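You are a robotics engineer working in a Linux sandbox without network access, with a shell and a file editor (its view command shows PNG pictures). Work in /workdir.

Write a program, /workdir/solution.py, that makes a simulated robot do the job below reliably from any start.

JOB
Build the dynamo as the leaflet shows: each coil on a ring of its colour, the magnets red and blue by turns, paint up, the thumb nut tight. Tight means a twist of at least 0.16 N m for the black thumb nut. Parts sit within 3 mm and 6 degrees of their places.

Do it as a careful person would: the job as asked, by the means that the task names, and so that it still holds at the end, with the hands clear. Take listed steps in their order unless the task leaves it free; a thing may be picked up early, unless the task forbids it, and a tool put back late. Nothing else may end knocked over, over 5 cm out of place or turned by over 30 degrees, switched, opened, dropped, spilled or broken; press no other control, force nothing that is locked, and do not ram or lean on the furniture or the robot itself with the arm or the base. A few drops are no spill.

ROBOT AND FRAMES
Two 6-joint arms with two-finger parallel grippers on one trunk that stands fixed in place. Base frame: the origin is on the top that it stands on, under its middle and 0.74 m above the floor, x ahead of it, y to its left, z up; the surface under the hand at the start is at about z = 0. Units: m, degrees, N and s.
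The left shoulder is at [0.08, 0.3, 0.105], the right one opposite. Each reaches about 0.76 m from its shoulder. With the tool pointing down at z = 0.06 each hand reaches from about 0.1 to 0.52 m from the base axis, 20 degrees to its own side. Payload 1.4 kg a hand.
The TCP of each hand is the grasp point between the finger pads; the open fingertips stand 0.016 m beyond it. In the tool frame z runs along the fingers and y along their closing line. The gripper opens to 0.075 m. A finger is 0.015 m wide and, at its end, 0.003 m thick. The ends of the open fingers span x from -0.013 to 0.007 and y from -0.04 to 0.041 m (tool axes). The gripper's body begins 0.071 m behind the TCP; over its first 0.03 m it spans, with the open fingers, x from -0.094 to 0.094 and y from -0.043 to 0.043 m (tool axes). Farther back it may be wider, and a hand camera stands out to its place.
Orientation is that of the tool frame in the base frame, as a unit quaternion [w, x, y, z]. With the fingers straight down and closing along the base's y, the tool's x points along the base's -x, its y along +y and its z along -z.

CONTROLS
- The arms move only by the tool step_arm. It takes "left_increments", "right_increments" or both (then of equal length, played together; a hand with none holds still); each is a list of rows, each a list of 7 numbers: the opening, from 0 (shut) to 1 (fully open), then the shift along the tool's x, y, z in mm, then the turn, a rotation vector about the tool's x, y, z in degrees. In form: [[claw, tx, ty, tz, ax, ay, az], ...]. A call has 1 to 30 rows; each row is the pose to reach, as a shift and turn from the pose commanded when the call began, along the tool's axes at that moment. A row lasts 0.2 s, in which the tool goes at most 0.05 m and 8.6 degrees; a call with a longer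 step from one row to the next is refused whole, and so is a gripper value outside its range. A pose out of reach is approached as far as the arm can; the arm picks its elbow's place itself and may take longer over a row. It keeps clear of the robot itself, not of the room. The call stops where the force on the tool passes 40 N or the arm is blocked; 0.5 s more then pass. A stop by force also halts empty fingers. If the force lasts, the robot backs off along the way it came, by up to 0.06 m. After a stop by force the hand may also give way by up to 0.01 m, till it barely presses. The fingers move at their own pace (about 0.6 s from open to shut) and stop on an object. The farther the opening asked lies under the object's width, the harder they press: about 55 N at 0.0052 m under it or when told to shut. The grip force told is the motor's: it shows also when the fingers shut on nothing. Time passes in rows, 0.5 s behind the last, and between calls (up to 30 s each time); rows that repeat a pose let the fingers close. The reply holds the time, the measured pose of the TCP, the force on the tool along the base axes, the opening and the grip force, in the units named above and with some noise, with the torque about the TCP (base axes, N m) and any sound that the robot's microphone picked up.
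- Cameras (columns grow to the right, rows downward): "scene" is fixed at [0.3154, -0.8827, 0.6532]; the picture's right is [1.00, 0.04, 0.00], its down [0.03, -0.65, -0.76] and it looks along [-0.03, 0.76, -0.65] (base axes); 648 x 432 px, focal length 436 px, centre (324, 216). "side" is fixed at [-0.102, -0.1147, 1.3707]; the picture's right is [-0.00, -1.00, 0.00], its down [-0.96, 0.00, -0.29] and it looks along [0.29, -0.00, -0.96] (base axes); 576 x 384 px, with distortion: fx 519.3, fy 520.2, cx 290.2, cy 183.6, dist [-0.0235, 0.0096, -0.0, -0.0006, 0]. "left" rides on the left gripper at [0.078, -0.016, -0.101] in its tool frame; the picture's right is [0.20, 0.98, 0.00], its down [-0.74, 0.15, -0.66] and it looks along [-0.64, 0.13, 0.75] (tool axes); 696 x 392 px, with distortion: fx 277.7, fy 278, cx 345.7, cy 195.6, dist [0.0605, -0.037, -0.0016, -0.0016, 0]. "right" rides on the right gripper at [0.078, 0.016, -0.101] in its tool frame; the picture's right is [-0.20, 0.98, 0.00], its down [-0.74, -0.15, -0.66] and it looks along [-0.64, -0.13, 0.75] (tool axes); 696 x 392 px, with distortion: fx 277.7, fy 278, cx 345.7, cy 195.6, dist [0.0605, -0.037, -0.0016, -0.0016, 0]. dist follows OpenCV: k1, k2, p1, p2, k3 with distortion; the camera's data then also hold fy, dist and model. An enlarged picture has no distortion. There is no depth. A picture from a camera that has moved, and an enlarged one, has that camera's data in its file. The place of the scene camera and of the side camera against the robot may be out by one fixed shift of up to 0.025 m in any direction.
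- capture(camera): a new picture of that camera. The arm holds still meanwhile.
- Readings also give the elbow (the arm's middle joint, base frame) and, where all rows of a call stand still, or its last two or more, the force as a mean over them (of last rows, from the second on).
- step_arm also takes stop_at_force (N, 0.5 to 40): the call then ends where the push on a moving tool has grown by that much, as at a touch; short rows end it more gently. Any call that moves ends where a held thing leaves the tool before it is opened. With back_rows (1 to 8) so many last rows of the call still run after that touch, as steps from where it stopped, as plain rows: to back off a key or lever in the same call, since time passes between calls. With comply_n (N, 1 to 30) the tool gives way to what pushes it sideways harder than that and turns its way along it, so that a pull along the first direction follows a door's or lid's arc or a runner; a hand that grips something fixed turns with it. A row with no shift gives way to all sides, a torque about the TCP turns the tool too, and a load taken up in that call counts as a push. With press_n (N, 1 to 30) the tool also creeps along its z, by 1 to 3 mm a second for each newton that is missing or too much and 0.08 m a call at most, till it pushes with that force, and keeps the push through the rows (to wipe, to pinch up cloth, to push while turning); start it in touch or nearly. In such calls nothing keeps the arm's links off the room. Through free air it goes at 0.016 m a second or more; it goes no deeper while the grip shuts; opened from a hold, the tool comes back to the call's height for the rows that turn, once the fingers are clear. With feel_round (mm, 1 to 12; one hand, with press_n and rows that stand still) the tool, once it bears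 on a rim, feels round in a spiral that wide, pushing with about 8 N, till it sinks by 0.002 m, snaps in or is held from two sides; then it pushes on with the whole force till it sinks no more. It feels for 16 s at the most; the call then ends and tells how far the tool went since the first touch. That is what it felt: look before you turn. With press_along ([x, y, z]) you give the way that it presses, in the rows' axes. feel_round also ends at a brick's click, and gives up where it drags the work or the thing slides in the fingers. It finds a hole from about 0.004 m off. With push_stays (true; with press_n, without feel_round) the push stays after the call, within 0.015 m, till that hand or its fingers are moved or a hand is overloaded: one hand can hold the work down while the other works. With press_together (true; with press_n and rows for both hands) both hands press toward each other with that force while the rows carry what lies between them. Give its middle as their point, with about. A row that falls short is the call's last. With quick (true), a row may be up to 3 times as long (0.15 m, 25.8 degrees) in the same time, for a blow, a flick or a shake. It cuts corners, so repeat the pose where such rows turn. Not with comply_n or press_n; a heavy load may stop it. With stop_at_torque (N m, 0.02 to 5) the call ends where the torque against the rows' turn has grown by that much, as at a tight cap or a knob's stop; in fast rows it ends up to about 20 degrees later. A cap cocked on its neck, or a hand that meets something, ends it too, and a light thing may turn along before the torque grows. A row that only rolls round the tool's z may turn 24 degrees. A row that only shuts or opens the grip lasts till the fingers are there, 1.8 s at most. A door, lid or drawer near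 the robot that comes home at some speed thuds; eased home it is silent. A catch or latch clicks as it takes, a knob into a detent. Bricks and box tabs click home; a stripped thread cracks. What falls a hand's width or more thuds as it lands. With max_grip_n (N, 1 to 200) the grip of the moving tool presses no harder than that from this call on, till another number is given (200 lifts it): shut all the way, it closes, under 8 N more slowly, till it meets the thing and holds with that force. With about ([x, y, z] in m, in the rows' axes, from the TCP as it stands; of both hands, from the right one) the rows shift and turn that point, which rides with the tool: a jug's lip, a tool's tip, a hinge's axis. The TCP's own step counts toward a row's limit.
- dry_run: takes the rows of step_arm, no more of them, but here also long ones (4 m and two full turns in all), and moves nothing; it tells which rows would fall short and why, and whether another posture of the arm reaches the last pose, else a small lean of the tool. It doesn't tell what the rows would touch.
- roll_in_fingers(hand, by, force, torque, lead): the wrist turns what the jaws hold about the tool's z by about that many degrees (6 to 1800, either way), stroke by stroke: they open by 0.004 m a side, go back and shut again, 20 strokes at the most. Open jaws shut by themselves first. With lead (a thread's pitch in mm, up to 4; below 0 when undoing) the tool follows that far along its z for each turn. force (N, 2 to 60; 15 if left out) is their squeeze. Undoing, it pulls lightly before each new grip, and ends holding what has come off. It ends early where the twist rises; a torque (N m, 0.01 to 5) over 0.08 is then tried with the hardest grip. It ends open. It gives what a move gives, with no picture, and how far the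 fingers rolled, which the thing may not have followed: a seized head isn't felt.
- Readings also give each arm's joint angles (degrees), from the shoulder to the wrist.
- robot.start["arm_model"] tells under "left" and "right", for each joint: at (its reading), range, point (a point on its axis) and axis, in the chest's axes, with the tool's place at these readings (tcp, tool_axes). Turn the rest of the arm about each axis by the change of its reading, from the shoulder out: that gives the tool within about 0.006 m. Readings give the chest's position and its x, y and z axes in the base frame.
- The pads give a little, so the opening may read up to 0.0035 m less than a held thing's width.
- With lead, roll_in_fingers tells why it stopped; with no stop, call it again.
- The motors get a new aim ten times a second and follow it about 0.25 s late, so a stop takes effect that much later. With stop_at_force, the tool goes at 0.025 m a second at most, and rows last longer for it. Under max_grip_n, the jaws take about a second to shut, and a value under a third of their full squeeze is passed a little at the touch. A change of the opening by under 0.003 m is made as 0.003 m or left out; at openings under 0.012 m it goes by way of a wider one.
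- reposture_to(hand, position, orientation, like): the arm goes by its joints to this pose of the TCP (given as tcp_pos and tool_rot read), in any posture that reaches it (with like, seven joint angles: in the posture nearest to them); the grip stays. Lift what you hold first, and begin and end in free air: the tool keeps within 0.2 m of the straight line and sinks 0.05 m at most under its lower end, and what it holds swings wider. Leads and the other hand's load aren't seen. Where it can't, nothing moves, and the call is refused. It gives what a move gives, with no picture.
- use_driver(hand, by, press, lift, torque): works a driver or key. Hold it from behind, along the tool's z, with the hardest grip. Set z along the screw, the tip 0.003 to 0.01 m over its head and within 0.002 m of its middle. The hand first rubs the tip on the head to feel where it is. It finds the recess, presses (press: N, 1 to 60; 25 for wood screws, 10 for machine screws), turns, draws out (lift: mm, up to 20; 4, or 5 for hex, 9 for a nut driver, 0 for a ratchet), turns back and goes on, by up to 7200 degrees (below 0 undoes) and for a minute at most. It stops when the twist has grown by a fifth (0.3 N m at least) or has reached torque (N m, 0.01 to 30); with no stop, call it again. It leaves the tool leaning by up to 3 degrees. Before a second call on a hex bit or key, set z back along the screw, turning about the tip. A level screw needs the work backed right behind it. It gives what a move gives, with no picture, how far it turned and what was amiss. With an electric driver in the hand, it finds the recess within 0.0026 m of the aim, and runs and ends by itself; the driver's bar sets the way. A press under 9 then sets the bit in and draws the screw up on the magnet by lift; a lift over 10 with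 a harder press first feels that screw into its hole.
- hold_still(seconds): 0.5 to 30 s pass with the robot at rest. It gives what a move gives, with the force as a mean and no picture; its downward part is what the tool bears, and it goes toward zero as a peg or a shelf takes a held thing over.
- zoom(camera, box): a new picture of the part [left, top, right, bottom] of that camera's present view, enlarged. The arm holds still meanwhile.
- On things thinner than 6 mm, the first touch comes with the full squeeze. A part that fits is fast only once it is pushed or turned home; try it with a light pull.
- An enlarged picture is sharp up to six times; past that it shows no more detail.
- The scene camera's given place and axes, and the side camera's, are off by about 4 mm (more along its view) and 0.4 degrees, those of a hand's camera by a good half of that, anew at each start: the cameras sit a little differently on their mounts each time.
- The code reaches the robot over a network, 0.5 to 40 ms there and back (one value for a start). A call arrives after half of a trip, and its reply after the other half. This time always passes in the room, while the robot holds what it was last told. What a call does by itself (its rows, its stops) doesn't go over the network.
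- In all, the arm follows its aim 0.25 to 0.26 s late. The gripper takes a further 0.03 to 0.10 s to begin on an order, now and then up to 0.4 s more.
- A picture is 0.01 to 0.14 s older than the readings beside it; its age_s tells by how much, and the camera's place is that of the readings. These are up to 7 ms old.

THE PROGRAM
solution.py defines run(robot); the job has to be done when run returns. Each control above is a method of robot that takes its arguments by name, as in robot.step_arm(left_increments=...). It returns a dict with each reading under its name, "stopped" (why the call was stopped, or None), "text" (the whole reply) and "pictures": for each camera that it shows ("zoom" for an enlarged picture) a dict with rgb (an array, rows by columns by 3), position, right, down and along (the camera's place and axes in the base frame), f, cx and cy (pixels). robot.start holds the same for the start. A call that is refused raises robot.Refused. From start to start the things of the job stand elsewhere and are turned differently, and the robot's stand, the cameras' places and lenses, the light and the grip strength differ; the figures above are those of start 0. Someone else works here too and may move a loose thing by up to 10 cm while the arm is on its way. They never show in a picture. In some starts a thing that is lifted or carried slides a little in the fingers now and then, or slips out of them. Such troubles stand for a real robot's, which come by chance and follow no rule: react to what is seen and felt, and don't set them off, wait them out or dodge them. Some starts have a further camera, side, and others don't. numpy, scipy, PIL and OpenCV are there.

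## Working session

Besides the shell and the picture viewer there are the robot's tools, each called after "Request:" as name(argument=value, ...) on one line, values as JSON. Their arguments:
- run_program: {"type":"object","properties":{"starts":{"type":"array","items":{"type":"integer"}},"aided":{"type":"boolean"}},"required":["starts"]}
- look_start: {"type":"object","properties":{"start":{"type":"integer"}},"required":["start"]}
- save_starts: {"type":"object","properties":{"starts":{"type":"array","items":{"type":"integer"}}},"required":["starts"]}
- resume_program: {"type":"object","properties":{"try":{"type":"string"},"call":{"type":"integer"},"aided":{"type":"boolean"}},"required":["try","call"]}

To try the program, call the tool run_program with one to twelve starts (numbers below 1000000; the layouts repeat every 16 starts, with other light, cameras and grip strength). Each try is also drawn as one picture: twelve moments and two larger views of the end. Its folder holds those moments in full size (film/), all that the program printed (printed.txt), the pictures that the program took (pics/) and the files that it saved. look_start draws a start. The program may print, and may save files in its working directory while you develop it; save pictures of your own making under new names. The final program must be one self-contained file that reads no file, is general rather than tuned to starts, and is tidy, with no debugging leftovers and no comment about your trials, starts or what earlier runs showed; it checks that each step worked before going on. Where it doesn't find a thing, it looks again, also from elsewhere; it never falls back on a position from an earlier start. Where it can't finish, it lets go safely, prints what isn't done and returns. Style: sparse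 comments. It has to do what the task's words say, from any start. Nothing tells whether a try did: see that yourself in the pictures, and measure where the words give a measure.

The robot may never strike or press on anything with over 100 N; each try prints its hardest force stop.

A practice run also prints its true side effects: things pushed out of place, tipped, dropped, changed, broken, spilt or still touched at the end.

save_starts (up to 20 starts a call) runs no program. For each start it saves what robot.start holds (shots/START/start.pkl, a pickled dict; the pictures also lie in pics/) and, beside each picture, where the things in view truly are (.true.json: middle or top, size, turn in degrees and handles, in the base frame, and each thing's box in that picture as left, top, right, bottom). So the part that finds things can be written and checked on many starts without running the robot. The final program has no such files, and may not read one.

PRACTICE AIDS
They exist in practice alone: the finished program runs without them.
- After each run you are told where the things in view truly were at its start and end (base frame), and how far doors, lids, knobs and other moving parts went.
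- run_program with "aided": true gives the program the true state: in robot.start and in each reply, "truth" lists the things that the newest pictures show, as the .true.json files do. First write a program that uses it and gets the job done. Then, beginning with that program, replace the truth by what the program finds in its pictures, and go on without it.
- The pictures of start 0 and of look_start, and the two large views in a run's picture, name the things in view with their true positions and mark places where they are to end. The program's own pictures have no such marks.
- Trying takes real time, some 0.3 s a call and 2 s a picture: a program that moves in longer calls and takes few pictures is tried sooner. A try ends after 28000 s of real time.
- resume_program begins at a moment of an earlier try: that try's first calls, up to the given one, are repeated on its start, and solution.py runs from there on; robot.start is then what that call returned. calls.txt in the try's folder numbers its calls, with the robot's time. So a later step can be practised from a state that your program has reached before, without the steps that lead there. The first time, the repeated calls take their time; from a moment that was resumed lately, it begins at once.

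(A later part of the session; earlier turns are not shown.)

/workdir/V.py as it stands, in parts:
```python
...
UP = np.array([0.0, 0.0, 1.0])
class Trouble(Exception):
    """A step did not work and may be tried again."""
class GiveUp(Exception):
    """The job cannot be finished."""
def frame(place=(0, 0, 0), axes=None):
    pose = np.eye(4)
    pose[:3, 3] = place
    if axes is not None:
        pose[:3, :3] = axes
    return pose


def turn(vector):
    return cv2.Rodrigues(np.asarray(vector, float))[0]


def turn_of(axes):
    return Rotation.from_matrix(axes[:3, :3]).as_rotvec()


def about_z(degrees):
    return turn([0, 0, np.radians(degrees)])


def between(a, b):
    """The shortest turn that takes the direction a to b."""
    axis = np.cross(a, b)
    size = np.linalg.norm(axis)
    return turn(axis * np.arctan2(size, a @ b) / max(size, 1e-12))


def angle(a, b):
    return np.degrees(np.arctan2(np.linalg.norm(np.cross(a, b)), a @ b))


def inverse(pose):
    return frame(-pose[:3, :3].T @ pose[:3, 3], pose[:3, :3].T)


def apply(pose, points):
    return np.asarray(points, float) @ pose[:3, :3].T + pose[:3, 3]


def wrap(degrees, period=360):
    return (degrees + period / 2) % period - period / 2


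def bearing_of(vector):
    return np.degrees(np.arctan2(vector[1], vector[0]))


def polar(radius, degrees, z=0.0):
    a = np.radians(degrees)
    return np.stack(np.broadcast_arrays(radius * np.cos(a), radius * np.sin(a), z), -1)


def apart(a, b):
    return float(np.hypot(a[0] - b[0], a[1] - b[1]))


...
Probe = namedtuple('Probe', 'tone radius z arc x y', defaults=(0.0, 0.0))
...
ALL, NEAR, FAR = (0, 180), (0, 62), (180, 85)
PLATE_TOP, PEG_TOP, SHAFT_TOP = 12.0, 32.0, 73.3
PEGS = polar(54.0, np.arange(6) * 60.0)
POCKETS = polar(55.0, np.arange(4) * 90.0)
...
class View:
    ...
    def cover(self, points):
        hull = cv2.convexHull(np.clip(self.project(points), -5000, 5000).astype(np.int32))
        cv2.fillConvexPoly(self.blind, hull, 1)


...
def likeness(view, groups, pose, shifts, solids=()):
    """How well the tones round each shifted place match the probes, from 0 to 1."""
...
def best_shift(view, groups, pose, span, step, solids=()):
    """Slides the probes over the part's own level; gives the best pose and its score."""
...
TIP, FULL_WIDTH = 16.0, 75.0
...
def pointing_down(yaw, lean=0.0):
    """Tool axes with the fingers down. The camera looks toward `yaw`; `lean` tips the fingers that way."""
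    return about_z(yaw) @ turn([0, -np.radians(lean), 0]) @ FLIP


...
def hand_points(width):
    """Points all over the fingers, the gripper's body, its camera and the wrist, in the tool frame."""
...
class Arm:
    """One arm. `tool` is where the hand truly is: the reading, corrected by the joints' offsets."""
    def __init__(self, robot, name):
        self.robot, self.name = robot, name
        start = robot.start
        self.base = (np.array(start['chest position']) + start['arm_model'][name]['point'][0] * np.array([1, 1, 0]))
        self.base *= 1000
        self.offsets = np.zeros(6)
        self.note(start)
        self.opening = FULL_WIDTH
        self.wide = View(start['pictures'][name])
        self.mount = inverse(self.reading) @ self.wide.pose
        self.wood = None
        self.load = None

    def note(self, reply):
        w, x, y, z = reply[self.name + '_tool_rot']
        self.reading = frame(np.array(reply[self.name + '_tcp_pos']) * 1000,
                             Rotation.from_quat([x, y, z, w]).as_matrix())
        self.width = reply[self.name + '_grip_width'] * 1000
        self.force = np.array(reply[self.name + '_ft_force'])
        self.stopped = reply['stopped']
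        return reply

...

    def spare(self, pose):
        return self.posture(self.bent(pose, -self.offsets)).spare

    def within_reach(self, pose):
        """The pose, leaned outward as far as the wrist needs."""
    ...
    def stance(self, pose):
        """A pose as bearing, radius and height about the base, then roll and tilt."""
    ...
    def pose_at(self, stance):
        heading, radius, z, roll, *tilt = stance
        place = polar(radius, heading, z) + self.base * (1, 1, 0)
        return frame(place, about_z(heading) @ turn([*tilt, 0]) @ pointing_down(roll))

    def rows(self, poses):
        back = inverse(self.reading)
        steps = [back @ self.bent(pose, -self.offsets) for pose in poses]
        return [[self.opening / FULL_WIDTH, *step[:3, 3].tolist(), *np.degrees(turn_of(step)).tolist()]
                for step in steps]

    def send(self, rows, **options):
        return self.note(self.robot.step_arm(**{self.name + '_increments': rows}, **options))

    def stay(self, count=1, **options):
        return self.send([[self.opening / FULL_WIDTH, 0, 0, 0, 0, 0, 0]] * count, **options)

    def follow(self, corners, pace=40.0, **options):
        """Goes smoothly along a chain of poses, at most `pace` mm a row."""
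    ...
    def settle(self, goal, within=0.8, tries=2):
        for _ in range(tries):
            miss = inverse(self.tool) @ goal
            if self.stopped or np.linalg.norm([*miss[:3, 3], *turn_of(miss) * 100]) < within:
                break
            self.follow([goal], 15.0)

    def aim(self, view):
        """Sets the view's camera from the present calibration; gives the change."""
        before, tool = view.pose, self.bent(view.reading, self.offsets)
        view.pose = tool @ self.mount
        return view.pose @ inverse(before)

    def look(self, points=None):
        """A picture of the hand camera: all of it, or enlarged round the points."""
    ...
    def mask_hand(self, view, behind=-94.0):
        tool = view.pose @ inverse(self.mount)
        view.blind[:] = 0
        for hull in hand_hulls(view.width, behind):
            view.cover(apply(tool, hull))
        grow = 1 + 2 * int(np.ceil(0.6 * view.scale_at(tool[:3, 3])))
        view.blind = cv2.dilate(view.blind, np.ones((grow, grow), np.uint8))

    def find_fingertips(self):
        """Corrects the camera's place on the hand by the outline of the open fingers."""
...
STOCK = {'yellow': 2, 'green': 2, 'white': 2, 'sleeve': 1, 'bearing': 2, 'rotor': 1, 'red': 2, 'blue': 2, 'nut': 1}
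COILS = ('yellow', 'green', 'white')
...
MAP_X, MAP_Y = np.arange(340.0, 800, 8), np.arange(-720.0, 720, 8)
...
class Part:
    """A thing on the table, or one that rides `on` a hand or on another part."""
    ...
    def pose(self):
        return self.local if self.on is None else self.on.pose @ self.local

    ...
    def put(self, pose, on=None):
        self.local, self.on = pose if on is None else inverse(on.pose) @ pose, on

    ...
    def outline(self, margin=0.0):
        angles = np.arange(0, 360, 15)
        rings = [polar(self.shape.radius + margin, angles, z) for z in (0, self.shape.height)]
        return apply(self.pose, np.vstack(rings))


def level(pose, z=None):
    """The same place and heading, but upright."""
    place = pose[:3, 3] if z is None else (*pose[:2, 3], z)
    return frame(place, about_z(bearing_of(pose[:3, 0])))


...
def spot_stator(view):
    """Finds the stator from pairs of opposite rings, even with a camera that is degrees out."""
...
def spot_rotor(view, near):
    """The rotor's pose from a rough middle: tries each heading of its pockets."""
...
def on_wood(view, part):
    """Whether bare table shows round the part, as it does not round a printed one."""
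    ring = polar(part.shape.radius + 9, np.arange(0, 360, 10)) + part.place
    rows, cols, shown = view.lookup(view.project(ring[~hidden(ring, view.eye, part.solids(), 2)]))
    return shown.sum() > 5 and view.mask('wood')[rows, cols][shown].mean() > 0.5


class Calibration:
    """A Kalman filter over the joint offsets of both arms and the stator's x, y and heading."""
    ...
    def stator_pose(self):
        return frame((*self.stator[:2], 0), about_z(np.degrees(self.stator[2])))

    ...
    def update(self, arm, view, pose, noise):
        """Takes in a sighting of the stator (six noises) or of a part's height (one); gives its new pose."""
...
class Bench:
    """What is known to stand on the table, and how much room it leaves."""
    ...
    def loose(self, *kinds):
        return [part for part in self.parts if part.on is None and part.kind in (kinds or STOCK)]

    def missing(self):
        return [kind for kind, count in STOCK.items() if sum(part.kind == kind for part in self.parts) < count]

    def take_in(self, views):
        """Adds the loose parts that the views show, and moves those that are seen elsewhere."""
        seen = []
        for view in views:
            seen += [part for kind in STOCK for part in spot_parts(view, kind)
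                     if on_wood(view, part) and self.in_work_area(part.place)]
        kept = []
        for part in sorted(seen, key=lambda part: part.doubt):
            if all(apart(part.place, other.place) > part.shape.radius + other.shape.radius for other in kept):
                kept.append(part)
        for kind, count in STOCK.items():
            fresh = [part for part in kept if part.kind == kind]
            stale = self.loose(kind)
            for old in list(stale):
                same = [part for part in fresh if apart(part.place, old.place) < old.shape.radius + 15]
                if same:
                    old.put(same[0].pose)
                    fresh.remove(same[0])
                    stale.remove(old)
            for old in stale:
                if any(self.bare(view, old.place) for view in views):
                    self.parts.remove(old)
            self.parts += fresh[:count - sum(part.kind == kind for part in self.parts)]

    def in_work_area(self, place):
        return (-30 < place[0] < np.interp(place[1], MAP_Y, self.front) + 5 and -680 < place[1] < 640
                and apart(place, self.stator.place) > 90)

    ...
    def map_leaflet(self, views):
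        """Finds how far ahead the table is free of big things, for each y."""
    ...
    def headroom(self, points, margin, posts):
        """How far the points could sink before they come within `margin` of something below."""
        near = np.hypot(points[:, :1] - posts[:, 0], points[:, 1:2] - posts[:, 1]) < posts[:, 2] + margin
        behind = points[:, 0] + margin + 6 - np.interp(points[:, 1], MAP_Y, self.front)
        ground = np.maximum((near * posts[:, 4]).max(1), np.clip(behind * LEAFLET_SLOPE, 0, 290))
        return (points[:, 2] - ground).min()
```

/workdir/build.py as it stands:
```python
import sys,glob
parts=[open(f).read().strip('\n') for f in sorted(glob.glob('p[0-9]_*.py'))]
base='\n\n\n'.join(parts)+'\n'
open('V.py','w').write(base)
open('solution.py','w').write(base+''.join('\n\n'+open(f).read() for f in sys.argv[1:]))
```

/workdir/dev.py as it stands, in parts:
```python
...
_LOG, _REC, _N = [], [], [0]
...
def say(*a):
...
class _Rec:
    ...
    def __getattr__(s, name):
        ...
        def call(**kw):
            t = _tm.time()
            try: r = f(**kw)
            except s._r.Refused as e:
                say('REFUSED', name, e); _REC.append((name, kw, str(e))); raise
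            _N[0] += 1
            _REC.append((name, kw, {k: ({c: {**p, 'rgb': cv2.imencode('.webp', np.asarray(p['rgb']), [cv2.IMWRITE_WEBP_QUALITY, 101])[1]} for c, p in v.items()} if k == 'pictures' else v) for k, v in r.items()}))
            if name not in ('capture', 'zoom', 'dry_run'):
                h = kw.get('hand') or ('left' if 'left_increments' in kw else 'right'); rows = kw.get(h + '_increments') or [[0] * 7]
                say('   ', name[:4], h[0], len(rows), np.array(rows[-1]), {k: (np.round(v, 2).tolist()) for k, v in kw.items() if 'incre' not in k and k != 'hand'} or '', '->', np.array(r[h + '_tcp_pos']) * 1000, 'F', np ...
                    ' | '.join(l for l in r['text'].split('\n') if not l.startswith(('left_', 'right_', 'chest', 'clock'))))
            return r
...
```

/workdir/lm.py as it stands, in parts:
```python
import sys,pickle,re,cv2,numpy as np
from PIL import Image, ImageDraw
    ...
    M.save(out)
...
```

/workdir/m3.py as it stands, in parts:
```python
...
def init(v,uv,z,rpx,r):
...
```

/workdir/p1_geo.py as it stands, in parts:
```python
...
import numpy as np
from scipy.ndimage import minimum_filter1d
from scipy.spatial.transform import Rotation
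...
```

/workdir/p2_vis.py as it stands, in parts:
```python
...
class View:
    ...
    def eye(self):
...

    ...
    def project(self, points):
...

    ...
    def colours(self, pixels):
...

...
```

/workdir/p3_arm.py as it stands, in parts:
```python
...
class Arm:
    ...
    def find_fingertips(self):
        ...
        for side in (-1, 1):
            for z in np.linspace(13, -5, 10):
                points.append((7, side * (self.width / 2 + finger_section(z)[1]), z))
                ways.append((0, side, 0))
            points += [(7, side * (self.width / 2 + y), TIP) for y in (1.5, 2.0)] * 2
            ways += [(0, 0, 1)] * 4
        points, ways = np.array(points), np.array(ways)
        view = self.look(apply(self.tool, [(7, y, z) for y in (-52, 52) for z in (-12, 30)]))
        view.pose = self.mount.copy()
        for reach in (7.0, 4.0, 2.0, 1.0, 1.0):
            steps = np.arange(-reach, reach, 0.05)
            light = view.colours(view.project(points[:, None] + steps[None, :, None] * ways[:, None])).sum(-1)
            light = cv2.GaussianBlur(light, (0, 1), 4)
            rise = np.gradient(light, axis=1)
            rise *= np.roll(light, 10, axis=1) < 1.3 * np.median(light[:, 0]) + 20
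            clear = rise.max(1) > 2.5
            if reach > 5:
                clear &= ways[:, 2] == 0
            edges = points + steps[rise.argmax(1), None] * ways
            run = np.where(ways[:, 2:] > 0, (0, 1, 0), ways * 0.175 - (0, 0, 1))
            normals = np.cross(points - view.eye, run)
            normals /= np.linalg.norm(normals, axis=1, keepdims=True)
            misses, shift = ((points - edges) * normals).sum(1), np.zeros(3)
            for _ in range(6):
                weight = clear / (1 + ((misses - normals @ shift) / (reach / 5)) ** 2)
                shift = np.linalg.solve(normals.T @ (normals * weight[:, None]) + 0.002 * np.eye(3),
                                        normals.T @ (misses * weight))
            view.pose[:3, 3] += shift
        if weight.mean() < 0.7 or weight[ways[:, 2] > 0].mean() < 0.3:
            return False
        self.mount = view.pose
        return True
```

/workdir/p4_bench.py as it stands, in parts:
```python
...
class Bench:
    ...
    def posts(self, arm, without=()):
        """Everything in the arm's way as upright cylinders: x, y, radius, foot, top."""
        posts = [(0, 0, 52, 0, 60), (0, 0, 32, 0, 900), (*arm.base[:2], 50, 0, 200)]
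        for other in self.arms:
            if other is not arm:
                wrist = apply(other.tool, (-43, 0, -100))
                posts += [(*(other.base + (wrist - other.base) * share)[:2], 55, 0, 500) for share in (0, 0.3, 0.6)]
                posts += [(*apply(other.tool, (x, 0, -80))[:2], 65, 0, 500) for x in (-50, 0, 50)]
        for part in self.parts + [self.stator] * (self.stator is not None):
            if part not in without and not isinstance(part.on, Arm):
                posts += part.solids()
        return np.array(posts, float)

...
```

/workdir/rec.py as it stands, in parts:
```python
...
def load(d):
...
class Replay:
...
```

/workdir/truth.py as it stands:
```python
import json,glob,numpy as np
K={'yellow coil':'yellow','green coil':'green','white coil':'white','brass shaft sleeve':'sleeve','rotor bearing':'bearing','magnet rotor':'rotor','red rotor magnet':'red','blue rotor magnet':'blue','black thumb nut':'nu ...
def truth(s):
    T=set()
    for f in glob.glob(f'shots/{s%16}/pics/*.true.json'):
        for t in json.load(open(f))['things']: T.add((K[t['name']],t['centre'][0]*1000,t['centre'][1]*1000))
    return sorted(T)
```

```bash
cd /workdir && python3 - <<'E'
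s=open('p3_arm.py').read()
i=s.index("        view.pose = self.mount.copy()\n        for reach in (7.0")
s=s[:i]+'''        view.pose = self.mount.copy()
        line = np.arange(-8.0, 8.1)
        shifts = np.stack(np.meshgrid(line, line, line[::2]), -1).reshape(-1, 3) @ view.pose[:3, :3].T
        inner, outer = (np.log(view.colours(view.project(points + side * ways - shifts[:, None])).sum(-1) + 20)
                        for side in (-1, 1))
        view.pose[:3, 3] += shifts[np.clip(outer - inner, -0.3, 0.3).sum(1).argmax()]
        steps = np.arange(-1.5, 1.5, 0.05)
        normals = np.cross(points - view.eye, np.where(ways[:, 2:] > 0, (0, 1, 0), ways * 0.175 - (0, 0, 1)))
        normals /= np.linalg.norm(normals, axis=1, keepdims=True)
        for _ in range(3):
            light = view.colours(view.project(points[:, None] + steps[None, :, None] * ways[:, None])).sum(-1)
            rise = np.gradient(gaussian_filter1d(light, 3), axis=1)
            misses, shift = -steps[rise.argmax(1)] * (ways * normals).sum(1), np.zeros(3)
            for _ in range(6):
                weight = (rise.max(1) > 2.5) / (1 + ((misses - normals @ shift) / 0.3) ** 2)
                shift = np.linalg.solve(normals.T @ (normals * weight[:, None]) + 0.002 * np.eye(3),
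                                        normals.T @ (misses * weight))
            view.pose[:3, 3] += shift
        if min(weight[:14].mean(), weight[14:].mean()) < 0.7 or weight[ways[:, 2] > 0].mean() < 0.3:
            return False
        self.mount = view.pose
        return True
'''
open('p3_arm.py','w').write(s)
E
sed -i 's/import minimum_filter1d/import gaussian_filter1d, minimum_filter1d/' p1_geo.py; python3 build.py && python3 t_survey.py 006_start{0,1,4,7} | grep tips; python3 rec.py v/a.png 2 1 006_start4:22,25
```

```text
tips right True [ 1.7  2.2 -4. ]
tips left True [-0.8  1.   1.1]
tips right True [ 1.9  3.7 -2.9]
tips left True [ 0.8 -3.1  4. ]
tips right True [ 1.5  2.9 -3. ]
tips right False [0. 0. 0.]
tips left False [0. 0. 0.]
tips left True [ 3.5  0.8 -2.2]
tips right True [-4.6  0.2  2.7]
tips left True [-0.5 -1.9  2. ]
```

```bash
cd /workdir && python3 - <<'E'
s=open('p3_arm.py').read()
s=s.replace('''    def spare(self, pose):''','''    pose = tool

    def spare(self, pose):''')
s=s.replace("        self.load = None\n","        self.load = None\n        self.parked = False\n")
s=s.replace('''    def aim(self, view):''','''    def creep(self, goal):
        """A fine move that always ends the same way round the base, to take up the joint's play."""
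        back = polar(1, bearing_of(goal[:3, 3] - self.base) - 90)
        self.send(self.rows([frame(back * mm) @ goal for mm in (4, 4, 2, 0.8, 0)]))

    def grip(self, opening, force=None):
        self.opening = min(opening, FULL_WIDTH)
        self.stay(**({} if force is None else {'max_grip_n': force}))

    def aim(self, view):''')
open('p3_arm.py','w').write(s)
s=open('p4_bench.py').read()
s=s.replace("if on_wood(view, part) and self.in_work_area(part.place)]","if part.doubt < 2.6 and on_wood(view, part) and self.in_work_area(part.place)]")
open('p4_bench.py','w').write(s)
E
cat > p5_job.py <<'E'
# How high above a part's foot the fingertips take it, how wide it is there, and how the hand may lean.
Hold = namedtuple('Hold', 'bite width leans')
HOLDS = {'sleeve': Hold(9, 18, (0, 8, 16)), 'bearing': Hold(2.8, 30, (0, 8)), 'rotor': Hold(11, 42, (0, 8, 16)),
         'nut': Hold(4.5, 32, (0,)), **dict.fromkeys(COILS, Hold(4, 36, (0, 8, 16))),
         **dict.fromkeys(('red', 'blue'), Hold(8, 25, (0, 8)))}
# Where a part belongs on another, the height at which it starts to go in, and how true the aim has to be.
Seat = namedtuple('Seat', 'on place entry aim')
ROTOR_FOOT = 36.0
GRIP_FORCE = 30.0
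STATOR_NOISE = (0.5, 0.5, 0.5, 0.003, 0.003, 0.003)


def raised(pose, mm):
    return frame(UP * mm) @ pose


def grasp_at(arm, foot, hold, roll, lean):
    axes = pointing_down(bearing_of(foot - arm.base) + roll, lean)
    tilt = np.radians(lean)
    return frame(foot + UP * (hold.bite + 5 * np.cos(tilt) + 7 * abs(np.sin(tilt))) - 11 * axes[:, 2], axes)


def carrying(arm, part, tool, goal):
    """The pose of the tool, turned as little as can be from `tool`, that brings the held part to the goal."""
    axes = between(tool[:3, :3] @ part.local[:3, 2], goal[:3, 2]) @ tool[:3, :3]
    return frame(goal[:3, 3] - axes @ part.local[:3, 3], axes)


class Job:
    def __init__(self, robot):
        self.robot = robot
        self.right, self.left = self.arms = [Arm(robot, 'right'), Arm(robot, 'left')]
        self.bench = Bench(self.arms)
        self.calibration = Calibration(self.arms)
        self.ring_colours = []

    @property
    def stator(self):
        return self.bench.stator

    # Moving about

    def travel(self, arm, goal):
        """Goes to a pose, no higher than the things on the way need."""
        for other in self.arms:
            if other is not arm and not other.parked:
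                other.parked = True
                self.move(other, other.pose_at((-12 * (other is self.right), 235, 150, 0, 0, 0)))
        arm.parked = False
        self.move(arm, goal)

    def move(self, arm, goal):
        goal = arm.within_reach(goal)
        first, last = arm.stance(arm.tool), arm.stance(goal)
        points = np.vstack([hand_points(round(width)) for width in {arm.width, max(arm.opening, 0 if arm.load is None else arm.width)}])
        if arm.load is not None:
            points = np.vstack([points, apply(inverse(arm.tool), arm.load.outline())])
        posts = self.bench.posts(arm)
        span = abs(last - first)
        shares = np.linspace(0, 1, int(max(span[0] / 2, span[1] / 14, span[3] / 5)) + 3)
        routes = []
        for timing, bulge in ((1, 0), (3, 0), (1 / 3, 0), (1, -70), (1, 70)):
            stances = first + (last - first) * shares[:, None]
            stances[:, 3] = first[3] + (last - first)[3] * (shares ** timing if timing >= 1 else 1 - (1 - shares) ** 3)
            stances[:, 1] += bulge * np.sin(np.pi * shares)
            poses = [arm.pose_at(stance) for stance in stances]
            heights = stances[:, 2] + [max(11 - self.bench.headroom(apply(pose, points), 10, posts), 0)
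                                       for pose in poses]
            routes.append((heights.max() + 15 * len(routes), stances, heights))
            if heights.max() < max(first[2], last[2], 125) + 1:
                break
        _, stances, heights = min(routes, key=lambda route: route[0])
        heights = np.minimum(heights, 190)
        way = np.linalg.norm(np.diff(stances[:, [0, 1, 3]] * (6, 1, 1), axis=0), axis=1)
        way = np.append(0, np.cumsum(way))
        stances[:, 2] = (heights - 0.7 * abs(way[:, None] - way)).max(1)
        arm.follow([arm.within_reach(arm.pose_at(stance)) for stance in stances] + [goal])
        if arm.stopped:
            raise Trouble(f'the {arm.name} arm was stopped: {arm.stopped}')

    def best_grasp(self, arm, foot, part, lean, rise, near_roll=0.0):
        """The cost and the pose of the best way round for the hand to hold the part at `foot`."""
        hold = HOLDS[part.kind]
        posts = self.bench.posts(arm, [part])
        points = hand_points(round(hold.width + 12))
        options = []
        for roll in range(-110, 111, 10):
            pose = grasp_at(arm, foot, hold, roll, lean)
            spare = min(arm.spare(pose), arm.spare(raised(pose, rise)))
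            if spare > 2.5:
                world = apply(raised(pose, 5), points)
                room = [cost for margin, cost in ((12, 0), (8, 1), (5, 3), (2, 10))
                        if self.bench.headroom(world, margin, posts) > 0]
                if room:
                    cost = room[0] + max(7 - spare, 0) / 2 + abs(roll) / 120 + abs(roll - near_roll) / 120
                    options.append((cost, roll))
        for cost, roll in sorted(options)[:4]:
            pose = grasp_at(arm, foot, hold, roll, lean)
            if self.clear_of_robot(arm, pose):
                return cost, pose
        return np.inf, None

    def clear_of_robot(self, arm, pose):
        if min(apart(pose[:3, 3], point) for point in ((0, 0), self.left.base, self.right.base)) > 215:
            return True
        first, last = arm.stance(arm.tool), arm.stance(raised(pose, 40))
        poses = [arm.pose_at((first + last) / 2), raised(pose, 40), pose]
        reply = self.robot.dry_run(**{arm.name + '_increments': arm.rows(poses)})
        return 'row 3' not in reply['text']

    # Looking

    def survey(self):
        views = []
        for arm in self.arms:
            headings = (-35, -8, 19, 46) if arm is self.right else (-58, -31, -4, 23)
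            tips_found = False
            for heading in headings:
                pose = arm.pose_at((heading, 290, 150, 90, 0, 0))
                if arm is self.left and pose[1, 3] > max(self.left_limit(), 160):
                    break
                arm.opening = 14.0 if tips_found else FULL_WIDTH
                self.travel(arm, pose)
                tips_found = tips_found or arm.find_fingertips()
                view = arm.look()
                views.append((arm, view))
                found = spot_stator(view)
                if found:
                    self.note_stator(arm, view, found.pose)
            arm.wood = np.median([view.wood for each, view in views if each is arm], 0)
            if self.stator is None:
                raise GiveUp('the stator was not found')
            for roll in (45, -45):
                self.look_over(arm, self.stator.place, roll)
                view = arm.look(self.stator.outline(25))
                found = spot_stator(view)
                if found:
                    self.note_stator(arm, view, found.pose)
                    self.read_rings(view)
            views.append((arm, arm.look()))
        for arm, view in views:
            arm.aim(view)
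        views = [view for _, view in views]
        self.bench.map_leaflet(views)
        self.bench.take_in(views)

    def left_limit(self):
        return 160 if self.stator is None else self.stator.place[1] + 340

    def look_over(self, arm, place, roll):
        """Takes the hand high, to where its camera has a clear view of the place."""
        heading = bearing_of(place - arm.base)
        spot = place - polar(15, heading + roll)
        radius = np.clip(apart(spot, arm.base), 230, 350)
        spot = arm.base + polar(radius, bearing_of(spot - arm.base))
        if apart(spot, place) > 60:
            roll = roll / 3
        arm.opening = FULL_WIDTH
        self.travel(arm, frame((*spot[:2], 135), pointing_down(heading + roll)))

    def note_stator(self, arm, view, pose):
        pose = self.calibration.update(arm, view, pose, STATOR_NOISE)
        if self.stator is None:
            self.bench.stator = Part('stator', np.eye(4))
        self.stator.put(self.calibration.stator_pose())
        slip = wrap(bearing_of(self.stator.pose[:3, 0]) - bearing_of(pose[:3, 0]))
        return pose @ frame(axes=about_z(60 * round(slip / 60)))

    def read_rings(self, view):
        votes = np.array([[likeness(view, [[Probe(colour, 18.4, PLATE_TOP, ALL, x, y)]], self.stator.pose,
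                                    np.zeros((1, 3)))[0] for colour in COILS] for x, y, _ in PEGS])
        self.ring_colours.append(votes)

    def solids_round(self, part, pose):
        others = [other for other in self.bench.parts + [self.stator] if other is not part
                  and not isinstance(other.on, Arm) and apart(other.place, pose[:3, 3]) < 200]
        return [solid for other in others for solid in other.solids(pose)]

    def sight(self, arm, part):
        """Where the stator or the mounted rotor is, as this hand sees it now."""
        view = arm.look(part.outline(6))
        if arm.load is not None:
            view.cover(arm.load.outline(1))
        solids = self.solids_round(part, part.pose)
        found = fit([view], part.shape, part.pose, (5, 3, 1.5, 0.6, 0.5), (3, 1.5), solids)
        if found.quality < 0.7:
            raise Trouble(f'the {part.kind} is not where it was')
        if part is self.stator:
            return self.note_stator(arm, view, found.pose)
        part.put(frame(part.place, level(found.pose)[:3, :3]), part.on)
        return found.pose

    def close_look(self, arm, part):
        """Finds a loose part exactly; tells whether it stands about where it was."""
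        view = arm.look(part.outline(14))
        solids = self.solids_round(part, part.pose)
        if part.kind == 'rotor':
            found, score = spot_rotor(view, part.place)
        else:
            pose, score = best_shift(view, part.shape.probes, part.pose, 16.5, 1.5, solids)
            found = fit([view], part.shape, pose, (3, 2, 1, 0.6, 0.5), (4, 0.7), solids)
        if score < 0.3 or found.quality < 0.6:
            return False
        part.put(level(self.calibration.update(arm, view, found.pose, (0.6,))))
        return True

    def look_in_hand(self, arm):
        part = arm.load
        view = arm.look(part.outline(5))
        arm.mask_hand(view, 0.0)
        found = fit([view], part.shape, part.pose, (2, 1, 0.6, 0.5), (1.5, 0.7))
        if found.quality < 0.6:
            raise Trouble(f'the {part.kind} has shifted in the fingers')
        part.put(found.pose, arm)

    # Handling

    def pick(self, arm, part, lean, near_roll):
        hold = HOLDS[part.kind]
        rise = max(solid.top for solid in part.solids()) - hold.bite + 12
        for _ in range(4):
            _, grasp = self.best_grasp(arm, part.place, part, lean, 20, near_roll)
            if grasp is None:
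                raise Trouble(f'no way to take the {part.kind}')
            arm.opening = hold.width + 13
            self.travel(arm, raised(grasp, rise))
            before = part.place
            if not self.close_look(arm, part):
                raise Trouble(f'the {part.kind} is not where it was')
            if apart(before, part.place) < 7:
                break
        grasp = frame(part.place - before) @ grasp
        arm.follow([arm.within_reach(raised(grasp, rise - 6)), raised(grasp, 1.5)], 15.0)
        arm.settle(grasp, 0.7)
        arm.grip(0.0, GRIP_FORCE)
        if not hold.width - 4.5 < arm.width < hold.width + 1.5:
            raise Trouble(f'the fingers missed the {part.kind}')
        part.put(part.pose, arm)
        part.local[1, 3] = 0
        arm.load = part
        self.look_in_hand(arm)

    def let_go(self, arm, pose, on=None):
        part, arm.load = arm.load, None
        arm.grip(HOLDS[part.kind].width + 10)
        part.put(pose, on)

    def plan(self, part, seat):
        """The arm and the lean that can both take the part and put it in its seat."""
        options = []
        for lean in HOLDS[part.kind].leans:
            for arm in self.arms:
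                there, place = self.best_grasp(arm, apply(seat.on.pose, seat.place), part, lean,
                                               seat.entry - seat.place[2] + 6)
                if place is not None:
                    here, _ = self.best_grasp(arm, part.place, part, lean, 20)
                    options.append((here + there + lean / 4, arm, lean, arm.stance(place)[3]))
            options.sort(key=lambda option: option[0])
            if options and options[0][0] < 3 + lean / 4:
                break
        return options[0][1:] if options and options[0][0] < 14 else None

    def hand_over(self, part):
        """Sets the part down where the arm that is nearer to the stator takes it with ease."""
        builder = min(self.arms, key=lambda arm: apart(arm.base, self.stator.place))
        options = []
        for lean in (0, 10, 20, -12, 30, -24):
            options += [(self.best_grasp(arm, part.place, part, lean, 20)[0] + abs(lean) / 5, arm, lean)
                        for arm in self.arms]
            cost, arm, lean = min(options, key=lambda option: option[0])
            if cost < 5:
                break
        if cost == np.inf:
            raise GiveUp(f'the {part.kind} is out of reach')
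        posts = self.bench.posts(builder, [part])
        spots = np.stack(np.meshgrid(np.arange(120.0, 440, 15), np.arange(-450.0, 450, 15), 0), -1).reshape(-1, 3)
        room = (np.hypot(spots[:, :1] - posts[:, 0], spots[:, 1:2] - posts[:, 1]) - posts[:, 2]).min(1)
        room = np.minimum(room, np.interp(spots[:, 1], MAP_Y, self.bench.front) - spots[:, 0] - 40) - part.shape.radius
        strain = sum(np.maximum(abs(np.linalg.norm((spots - each.base)[:, :2], axis=1) - 320) - 80, 0)
                     for each in (builder, builder, arm))
        costs = strain + 6 * np.maximum(35 - room, 0) + 0.1 * np.linalg.norm(spots - part.place, axis=1)
        for spot in spots[np.argsort(costs + 1e6 * (room < 12))[:12]]:
            _, down = self.best_grasp(arm, spot, part, lean, 20)
            if down is not None and self.best_grasp(builder, spot, part, 0, 20)[1] is not None:
                break
        else:
            raise GiveUp(f'no free place for the {part.kind}')
        self.pick(arm, part, lean, arm.stance(down)[3])
        down = carrying(arm, part, down, frame(spot))
        self.travel(arm, raised(down, 14))
        arm.follow([raised(down, -2.5)], 5.0)
        self.let_go(arm, level(part.pose, 0))

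    def line_up(self, arm, part, seat, lean):
        """Brings the held part just over its seat; gives the seat's pose as the hand sees it."""
        height = seat.entry - seat.place[2] + 5
        target = seat.on.pose @ frame(seat.place)
        _, tool = self.best_grasp(arm, target[:3, 3], part, lean, height, arm.stance(arm.tool)[3])
        self.travel(arm, carrying(arm, part, tool, raised(target, height + 5)))
        self.look_in_hand(arm)
        for _ in range(6):
            if part.kind != 'rotor':
                target = self.sight(arm, seat.on) @ frame(seat.place)
            offset = inverse(target) @ part.pose
            if (np.hypot(*offset[:2, 3]) < seat.aim and angle(offset[:3, 2], UP) < 1.0
                    and offset[2, 3] < height + 2.5):
                break
            arm.creep(carrying(arm, part, arm.tool, target @ frame(UP * height)))
        return target

    def push_in(self, arm, part, target, short=0.0):
        home = carrying(arm, part, arm.tool, target @ frame(UP * short))
        arm.follow([raised(home, -3)], 5.0, stop_at_force=14)
        if arm.tool[2, 3] - home[2, 3] > 1.5:
            arm.stay(2, press_n=8, feel_round=4, press_along=(arm.tool[:3, :3].T @ -UP).tolist())
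            arm.follow([raised(arm.tool, home[2, 3] - arm.tool[2, 3] - 3)], 5.0, stop_at_force=14)

    def seated(self, arm, part, seat):
        target = self.sight(arm, seat.on) @ frame(seat.place)
        view = arm.look(part.outline(8))
        pose = frame(target[:3, 3], part.pose[:3, :3])
        if part.kind == 'rotor':
            found = fit([view], part.shape, pose, (5, 3, 1.5, 0.6, 0.5), (3, 2))
        else:
            found = fit([view], part.shape, pose, (3, 2, 1, 0.6, 0.5), (3, 2), self.solids_round(part, pose))
        offset = inverse(target) @ found.pose
        return found.quality > 0.5 and np.linalg.norm(offset[:3, 3]) < 2.5

    def mount(self, kind, seat, short=0.0):
        part = min(self.bench.loose(kind), key=lambda part: apart(part.place, self.stator.place))
        plan = self.plan(part, seat)
        if plan is None:
            self.hand_over(part)
            plan = self.plan(part, seat)
        arm, lean, roll = plan
        self.pick(arm, part, lean, roll)
        target = self.line_up(arm, part, seat, lean)
        self.push_in(arm, part, target, short)
        if kind == 'nut':
            arm.note(self.robot.roll_in_fingers(hand=arm.name, by=1800, force=15, torque=0.25, lead=1.5))
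        self.let_go(arm, frame(apply(seat.on.pose, seat.place), level(part.pose)[:3, :3]), seat.on)
        arm.follow([arm.within_reach(raised(arm.tool, 32))], 20.0)
        if kind != 'rotor':
            self.seated(arm, part, seat)
        return part

    def build(self):
        self.survey()
        votes = sum(self.ring_colours)
        for peg, vote in zip(PEGS, votes):
            self.mount(COILS[vote.argmax()], Seat(self.stator, peg + UP * PLATE_TOP, PEG_TOP, 0.8))
        self.mount('sleeve', Seat(self.stator, UP * PLATE_TOP, SHAFT_TOP, 0.6))
        self.mount('bearing', Seat(self.stator, UP * ROTOR_FOOT, SHAFT_TOP, 0.6))
        rotor = self.mount('rotor', Seat(self.stator, UP * ROTOR_FOOT, SHAFT_TOP, 0.6))
        self.mount('bearing', Seat(rotor, UP * 19, SHAFT_TOP - ROTOR_FOOT, 0.5), 4.0)
        for pocket, kind in zip(POCKETS, ('red', 'blue') * 2):
            self.mount(kind, Seat(rotor, pocket + UP * 4, 10, 0.45))
        self.mount('nut', Seat(rotor, UP * 33, SHAFT_TOP - ROTOR_FOOT, 0.5))


def run(robot):
    Job(robot).build()
E
cat >> dev.py <<'E'
def _d(p): return f'{np.round(p[:3,3],2)} tilt {np.round(np.degrees(turn_of(between(UP,p[:3,2])))[:2],2)} yaw {bearing_of(p[:3,0]):.1f}'
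def _n(x):
    if isinstance(x, Arm): return x.name
    if isinstance(x, Part): return f'{x.kind}@{np.round(x.place, 1)}'
    if isinstance(x, Seat): return f'seat({x.on.kind},{np.round(x.place)})'
    if isinstance(x, np.ndarray) and x.shape == (4, 4): return _d(x)
    if isinstance(x, Fit): return f'fit({_d(x.pose)} q {x.quality:.2f} n {x.count})'
    if isinstance(x, (tuple, list)): return '(' + ', '.join(_n(y) for y in x[:6]) + ')'
    if isinstance(x, (float, np.floating)): return f'{x:.2f}'
    if isinstance(x, View): return 'view'
    return str(x)
_FITS = []
def _watch(cls, name, before=False, extra=None):
    f = getattr(cls, name, None)
    if f is None: return
    def g(self, *a, **k):
        if before: say('>>', name, *map(_n, a))
        n0 = len(_FITS)
        try: r = f(self, *a, **k)
        except (Trouble, GiveUp) as e:
            say('!!', name, type(e).__name__, e, *(_n(x[3]) for x in _FITS[n0:][-1:] if not before)); raise
        if not before or r is not None or extra: say('<<', name, *([] if before else map(_n, a)), '=', _n(r), *(_n(x[3]) for x in _FITS[n0:][-1:] if not before), *(extra(self, *a) if extra else ()))
        return r
    setattr(cls, name, g)
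_fit = fit
def fit(views, shape, pose, reaches, slack=(8.0, 5.0), solids=()):
    r = _fit(views, shape, pose, reaches, slack, solids)
    _FITS.append((_N[0], views[0] if _KEEP else None, shape, r, pose, solids, views[0].blind.copy() if _KEEP else None)); return r
_KEEP = False
for _x in 'mount pick hand_over line_up push_in plan tighten recover rescue search resurvey set_down inspect'.split(): _watch(Job, _x, True)
_watch(Job, 'survey', True, lambda s: ['\n  '.join(_n(p) + f' {p.doubt:.1f}' for p in s.bench.parts), s.bench.missing(), s.bench.front[::8], [np.degrees(a.offsets) for a in s.arms], s.stator.place])
_watch(Job, 'sight', False, lambda s, a, p, *r: ['held', _d(a.load.pose)] if a.load else [])
_watch(Job, 'close_look'); _watch(Job, 'seated'); _watch(Arm, 'find_fingertips', False, lambda s: [s.mount[:3, 3]])
_watch(Job, 'look_in_hand', False, lambda s, a, *r: ['local', a.load.local[:3, 3], np.degrees(a.load.local[:2, 2])] if a.load else [])
E
cat > replay.py <<'E'
import sys,rec,numpy as np,cv2
def play(d,upto=None,keep=False):
    G={'__name__':'sol'}; exec(compile(open('solution.py').read(),'solution.py','exec'),G); G['_KEEP']=keep
    R=rec.Replay(d,upto); jobs=[]; init=G['Job'].__init__
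    def i2(s,r): init(s,r); jobs.append(s)
    G['Job'].__init__=i2
    class N(list):
        def __getitem__(s,i): return R.i
    G['_N']=N()
    try: G['run'](R)
    except rec.Done as e: print('replay:',e)
    return G,jobs[0]
if __name__=='__main__':
    G,j=play(sys.argv[1]); print('\n'.join(G['_LOG']))
E
cat > fake.py <<'E'
# kinematic stand-in (no pictures) to catch coding errors in planning
from V import *
import V,pickle,sys,time
from truth import truth
np.set_printoptions(precision=1,suppress=True,linewidth=200)
class Fake:
    def __init__(s,n): s.start=pickle.load(open(f'shots/{n}/start.pkl','rb')); s.r=dict(s.start); s.rows=0
    def step_arm(s,**k):
        h='left' if 'left_increments' in k else 'right'; rows=np.array(k[h+'_increments']); assert len(rows)<=30
        w,x,y,z=s.r[h+'_tool_rot']; T=frame(np.array(s.r[h+'_tcp_pos'])*1000,Rotation.from_quat([x,y,z,w]).as_matrix()); prev=np.eye(4)
        for r in rows:
            P=frame(r[1:4],turn(np.radians(r[4:]))); D=inverse(prev)@P; prev=P
            assert np.linalg.norm(D[:3,3])<50 and np.degrees(np.linalg.norm(turn_of(D)))<8.6 and 0<=r[0]<=1
        T=T@P; q=Rotation.from_matrix(T[:3,:3]).as_quat(); s.r=dict(s.r); s.rows+=len(rows)+2.5
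        s.r[h+'_tcp_pos']=T[:3,3]/1000; s.r[h+'_tool_rot']=[q[3],*q[:3]]; s.r[h+'_grip_width']=max(r[0]*.075,s.held); return s.r
    held=0
    def dry_run(s,**k): return {'text':''}
    def roll_in_fingers(s,**k): return s.r
STAT={2:(253,90),8:(303,-10),9:(253,-110),13:(303,-10)}
for n in map(int,sys.argv[1:]):
    R=Fake(n); J=Job(R); T=truth(n); t0=time.time()
    if n==1: T.append(('white',286,-57))
    S=[t[1:] for t in T if t[0]=='stator'] or [STAT[n]]
    J.bench.stator=Part('stator',frame((*S[0],0))); J.bench.parts=[Part(k,frame((x,y,0))) for k,x,y in T if k in STOCK]
    J.bench.front[abs(MAP_Y-S[0][1]-30)<240]=S[0][0]+220
    J.survey=lambda:None; J.ring_colours=[np.eye(3)[[1,2,0,1,2,0]]]
    def cl(a,p): R.held=HOLDS[p.kind].width/1000; return True
    J.close_look=cl; J.look_in_hand=lambda a:None; J.sight=lambda a,p:p.pose; J.seated=lambda *a:True
    out=[]; pk=J.pick
    def pick(a,p,lean,roll): out.append(f'{p.kind[:3]}:{a.name[0]}{lean}'); pk(a,p,lean,roll)
    J.pick=pick
    try: J.build()
    except (GiveUp,Trouble,TypeError) as e: out.append(repr(e))
    print(n,S[0],f'{time.time()-t0:.0f}s sim {R.rows*.2:.0f}s',' '.join(out))
E
python3 build.py dev.py && python3 fake.py 0 1 2 3 4 5 6 7 8 9 10 11 12 13 14 15
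```

```text
0 (303.0, -110.0) 2s sim 90s gre:r0 whi:r0 yel:r0 gre:l0 gre:l0 whi:l16 yel:l0 TypeError('cannot unpack non-iterable NoneType object')
1 (303.0, -210.0) 1s sim 56s gre:r0 whi:r0 yel:r0 gre:l0 TypeError('cannot unpack non-iterable NoneType object')
2 (253, 90) 3s sim 160s gre:l0 whi:l0 yel:l0 gre:l0 whi:l0 yel:l0 sle:l0 bea:l0 rot:r0 rot:r0 bea:l0 bea:l0 GiveUp('the red is out of reach')
3 (303.0, -110.0) 2s sim 92s gre:r0 whi:r0 yel:l0 yel:l0 gre:l0 whi:l16 yel:l0 TypeError('cannot unpack non-iterable NoneType object')
4 (303.0, 90.0) 3s sim 138s gre:l0 whi:l0 yel:l0 gre:l0 whi:l0 yel:l0 sle:l0 bea:l0 rot:r0 rot:r16 GiveUp('the bearing is out of reach')
5 (303.0, 90.0) 4s sim 223s gre:l0 whi:l0 yel:l0 gre:l0 whi:l0 yel:l0 sle:l0 bea:l0 rot:r0 rot:r16 bea:l0 bea:l0 red:l0 blu:l0 red:l0 blu:r-12 TypeError('cannot unpack non-iterable NoneType object')
6 (303.0, -10.0) 5s sim 236s gre:l0 whi:l0 yel:l0 gre:l0 whi:l0 yel:l0 sle:l16 bea:l0 rot:r0 rot:r0 bea:l0 bea:l0 red:l0 blu:l0 red:r0 red:r0 blu:r0 nut:r0
7 (253.0, -60.0) 4s sim 231s gre:r0 whi:r0 yel:r0 gre:l0 gre:l0 whi:l0 yel:l0 sle:l8 bea:r0 bea:r0 rot:r0 bea:r0 red:r0 blu:r0 red:r0 blu:r0 nut:r0
8 (303, -10) 4s sim 239s gre:l0 whi:l0 yel:l0 gre:l16 whi:l0 yel:l0 sle:l0 bea:l0 rot:r0 rot:r0 bea:l0 bea:l0 red:l0 blu:l0 red:l0 blu:r0 blu:r0 nut:r0
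9 (253, -110) 2s sim 80s gre:r0 whi:r0 yel:l0 yel:l0 gre:l0 whi:l16 GiveUp('the yellow is out of reach')
10 (303.0, -10.0) 4s sim 238s gre:l0 whi:l0 yel:l0 gre:l0 whi:l0 yel:l0 sle:l0 bea:l0 rot:r0 rot:r0 bea:l0 bea:l0 red:l0 blu:l0 red:l0 blu:r0 blu:r0 nut:r0
11 (303.0, -110.0) 2s sim 94s gre:r0 whi:r0 yel:l0 yel:l0 gre:l0 whi:l16 yel:l0 TypeError('cannot unpack non-iterable NoneType object')
12 (303.0, -110.0) 2s sim 90s gre:r0 whi:r0 yel:l0 yel:l0 gre:l0 whi:l16 yel:l0 TypeError('cannot unpack non-iterable NoneType object')
13 (303, -10) 4s sim 233s gre:l0 whi:l0 yel:l0 gre:l0 whi:l0 yel:l0 sle:l0 bea:l0 rot:r0 rot:r0 bea:l0 bea:l0 red:l0 blu:r0 blu:r0 red:r0 blu:r0 nut:r0
14 (303.0, -10.0) 4s sim 250s gre:l0 whi:l0 yel:l0 gre:l0 whi:l0 yel:l0 sle:l0 bea:l0 rot:r0 rot:r0 bea:l0 bea:l0 red:l0 blu:l0 red:r0 red:r0 blu:r0 nut:r0
15 (303.0, -10.0) 4s sim 249s gre:l0 whi:l0 yel:l0 gre:l0 whi:l0 yel:l0 sle:l20 sle:l0 bea:l0 rot:r0 rot:r0 bea:l0 bea:l0 red:l0 blu:r0 blu:r0 red:r0 blu:r0 nut:r0
```

```bash
cd /workdir && python3 - <<'E'
s=open('p3_arm.py').read()
s=s.replace("        self.parked = False\n","        self.home = self.pose_at((-12 if name == 'right' else 0, 235, 150, 0, 0, 0))\n        self.parked = False\n")
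open('p3_arm.py','w').write(s)
s=open('p4_bench.py').read()
s=s.replace("apply(other.tool, (-43, 0, -100))","apply(other.home, (-43, 0, -100))").replace("apply(other.tool, (x, 0, -80))","apply(other.home, (x, 0, -80))")
open('p4_bench.py','w').write(s)
s=open('p5_job.py').read()
s=s.replace("other.pose_at((-12 * (other is self.right), 235, 150, 0, 0, 0))","other.home")
open('p5_job.py','w').write(s)
s=open('fake.py').read()
s=s.replace("J.bench.front[abs(MAP_Y-S[0][1]-30)<240]=S[0][0]+220","L=[t for t in T if t[0]=='leaflet']; J.bench.front[abs(MAP_Y-(L[0][2] if L else S[0][1]))<235]=L[0][1]-90 if L else S[0][0]+225")
open('fake.py','w').write(s)
E
python3 build.py dev.py && python3 fake.py 0 1 2 3 4 5 6 7 8 9 10 11 12 13 14 15
```

```text
0 (303.0, -110.0) 3s sim 226s gre:r0 whi:r0 yel:r0 gre:l0 whi:l16 yel:r0 sle:l16 bea:r0 rot:r0 bea:l0 bea:r0 red:r0 blu:r0 red:r0 blu:r0 nut:r0
1 (303.0, -210.0) 3s sim 257s gre:r0 whi:r0 yel:r0 gre:l0 gre:r0 whi:r0 yel:r16 sle:r0 bea:l0 bea:r0 rot:r0 bea:l0 bea:r0 red:r0 blu:r0 red:r0 blu:r0 nut:r0
2 (253, 90) 2s sim 144s gre:l0 whi:l0 yel:l0 gre:l0 whi:l0 yel:l0 sle:l0 bea:l0 rot:r0 bea:l0 GiveUp('the red is out of reach')
3 (303.0, -110.0) 3s sim 238s gre:r0 whi:r0 yel:l0 gre:l0 whi:l16 yel:r0 sle:l16 bea:l0 bea:r0 rot:r0 bea:l0 bea:r0 red:r0 blu:r0 red:r0 blu:r0 nut:r0
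4 (303.0, 90.0) 4s sim 238s gre:l0 whi:l0 yel:l0 gre:l0 whi:l0 yel:l0 sle:l0 bea:l0 rot:r16 bea:l30 bea:l0 red:l0 blu:r0 blu:l0 red:r0 blu:r0 nut:r0
5 (303.0, 90.0) 4s sim 239s gre:l0 whi:l0 yel:l0 gre:l0 whi:l0 yel:l0 sle:l0 bea:l0 rot:r16 bea:l0 red:l0 blu:l0 red:r0 blu:r-12 blu:l0 nut:r0
6 (303.0, -10.0) 3s sim 214s gre:l0 whi:l0 yel:l0 gre:l0 whi:l0 yel:l0 sle:r0 bea:l0 rot:r0 bea:l0 red:l0 blu:r0 red:r0 blu:r0 nut:r0
7 (253.0, -60.0) 3s sim 225s gre:r0 whi:l0 yel:r0 gre:l0 whi:l0 yel:l0 sle:r0 bea:r0 rot:r0 bea:l0 red:r0 blu:r0 red:r0 blu:r0 nut:r0
8 (303, -10) 3s sim 231s gre:l0 whi:l0 yel:l0 gre:l0 whi:l0 yel:l0 sle:l0 bea:r0 rot:r0 bea:l0 red:r0 blu:l0 red:r0 blu:r0 nut:r0
9 (253, -110) 2s sim 78s gre:r0 whi:r0 yel:l0 gre:l0 whi:r0 GiveUp('the yellow is out of reach')
10 (303.0, -10.0) 3s sim 213s gre:l0 whi:l0 yel:l0 gre:l0 whi:l0 yel:l0 sle:l0 bea:l0 rot:r0 bea:l0 red:l0 blu:l0 red:r0 blu:r0 nut:r0
11 (303.0, -110.0) 3s sim 238s gre:r0 whi:r0 yel:l0 gre:l0 whi:r0 yel:r0 sle:l16 bea:r0 rot:r0 bea:l0 bea:r0 red:r0 blu:r0 red:r0 blu:r0 nut:r0
12 (303.0, -110.0) 3s sim 227s gre:r0 whi:r0 yel:l0 gre:l0 whi:r0 yel:r0 sle:l16 bea:r0 rot:r0 bea:r0 red:r0 blu:r0 red:r0 blu:r0 nut:r0
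13 (303, -10) 3s sim 211s gre:l0 whi:l0 yel:l0 gre:l0 whi:l0 yel:l0 sle:l0 bea:l0 rot:r0 bea:l0 red:r0 blu:r0 red:r0 blu:r0 nut:r0
14 (303.0, -10.0) 3s sim 226s gre:l0 whi:l0 yel:l0 gre:l0 whi:l0 yel:l0 sle:r0 bea:l0 rot:r0 bea:l0 red:r0 blu:r0 red:r0 blu:r0 nut:r0
15 (303.0, -10.0) 3s sim 225s gre:l0 whi:l0 yel:l0 gre:l0 whi:l0 yel:r0 sle:r0 bea:l0 rot:r0 bea:l0 red:r0 blu:r0 red:r0 blu:r0 nut:r0
```

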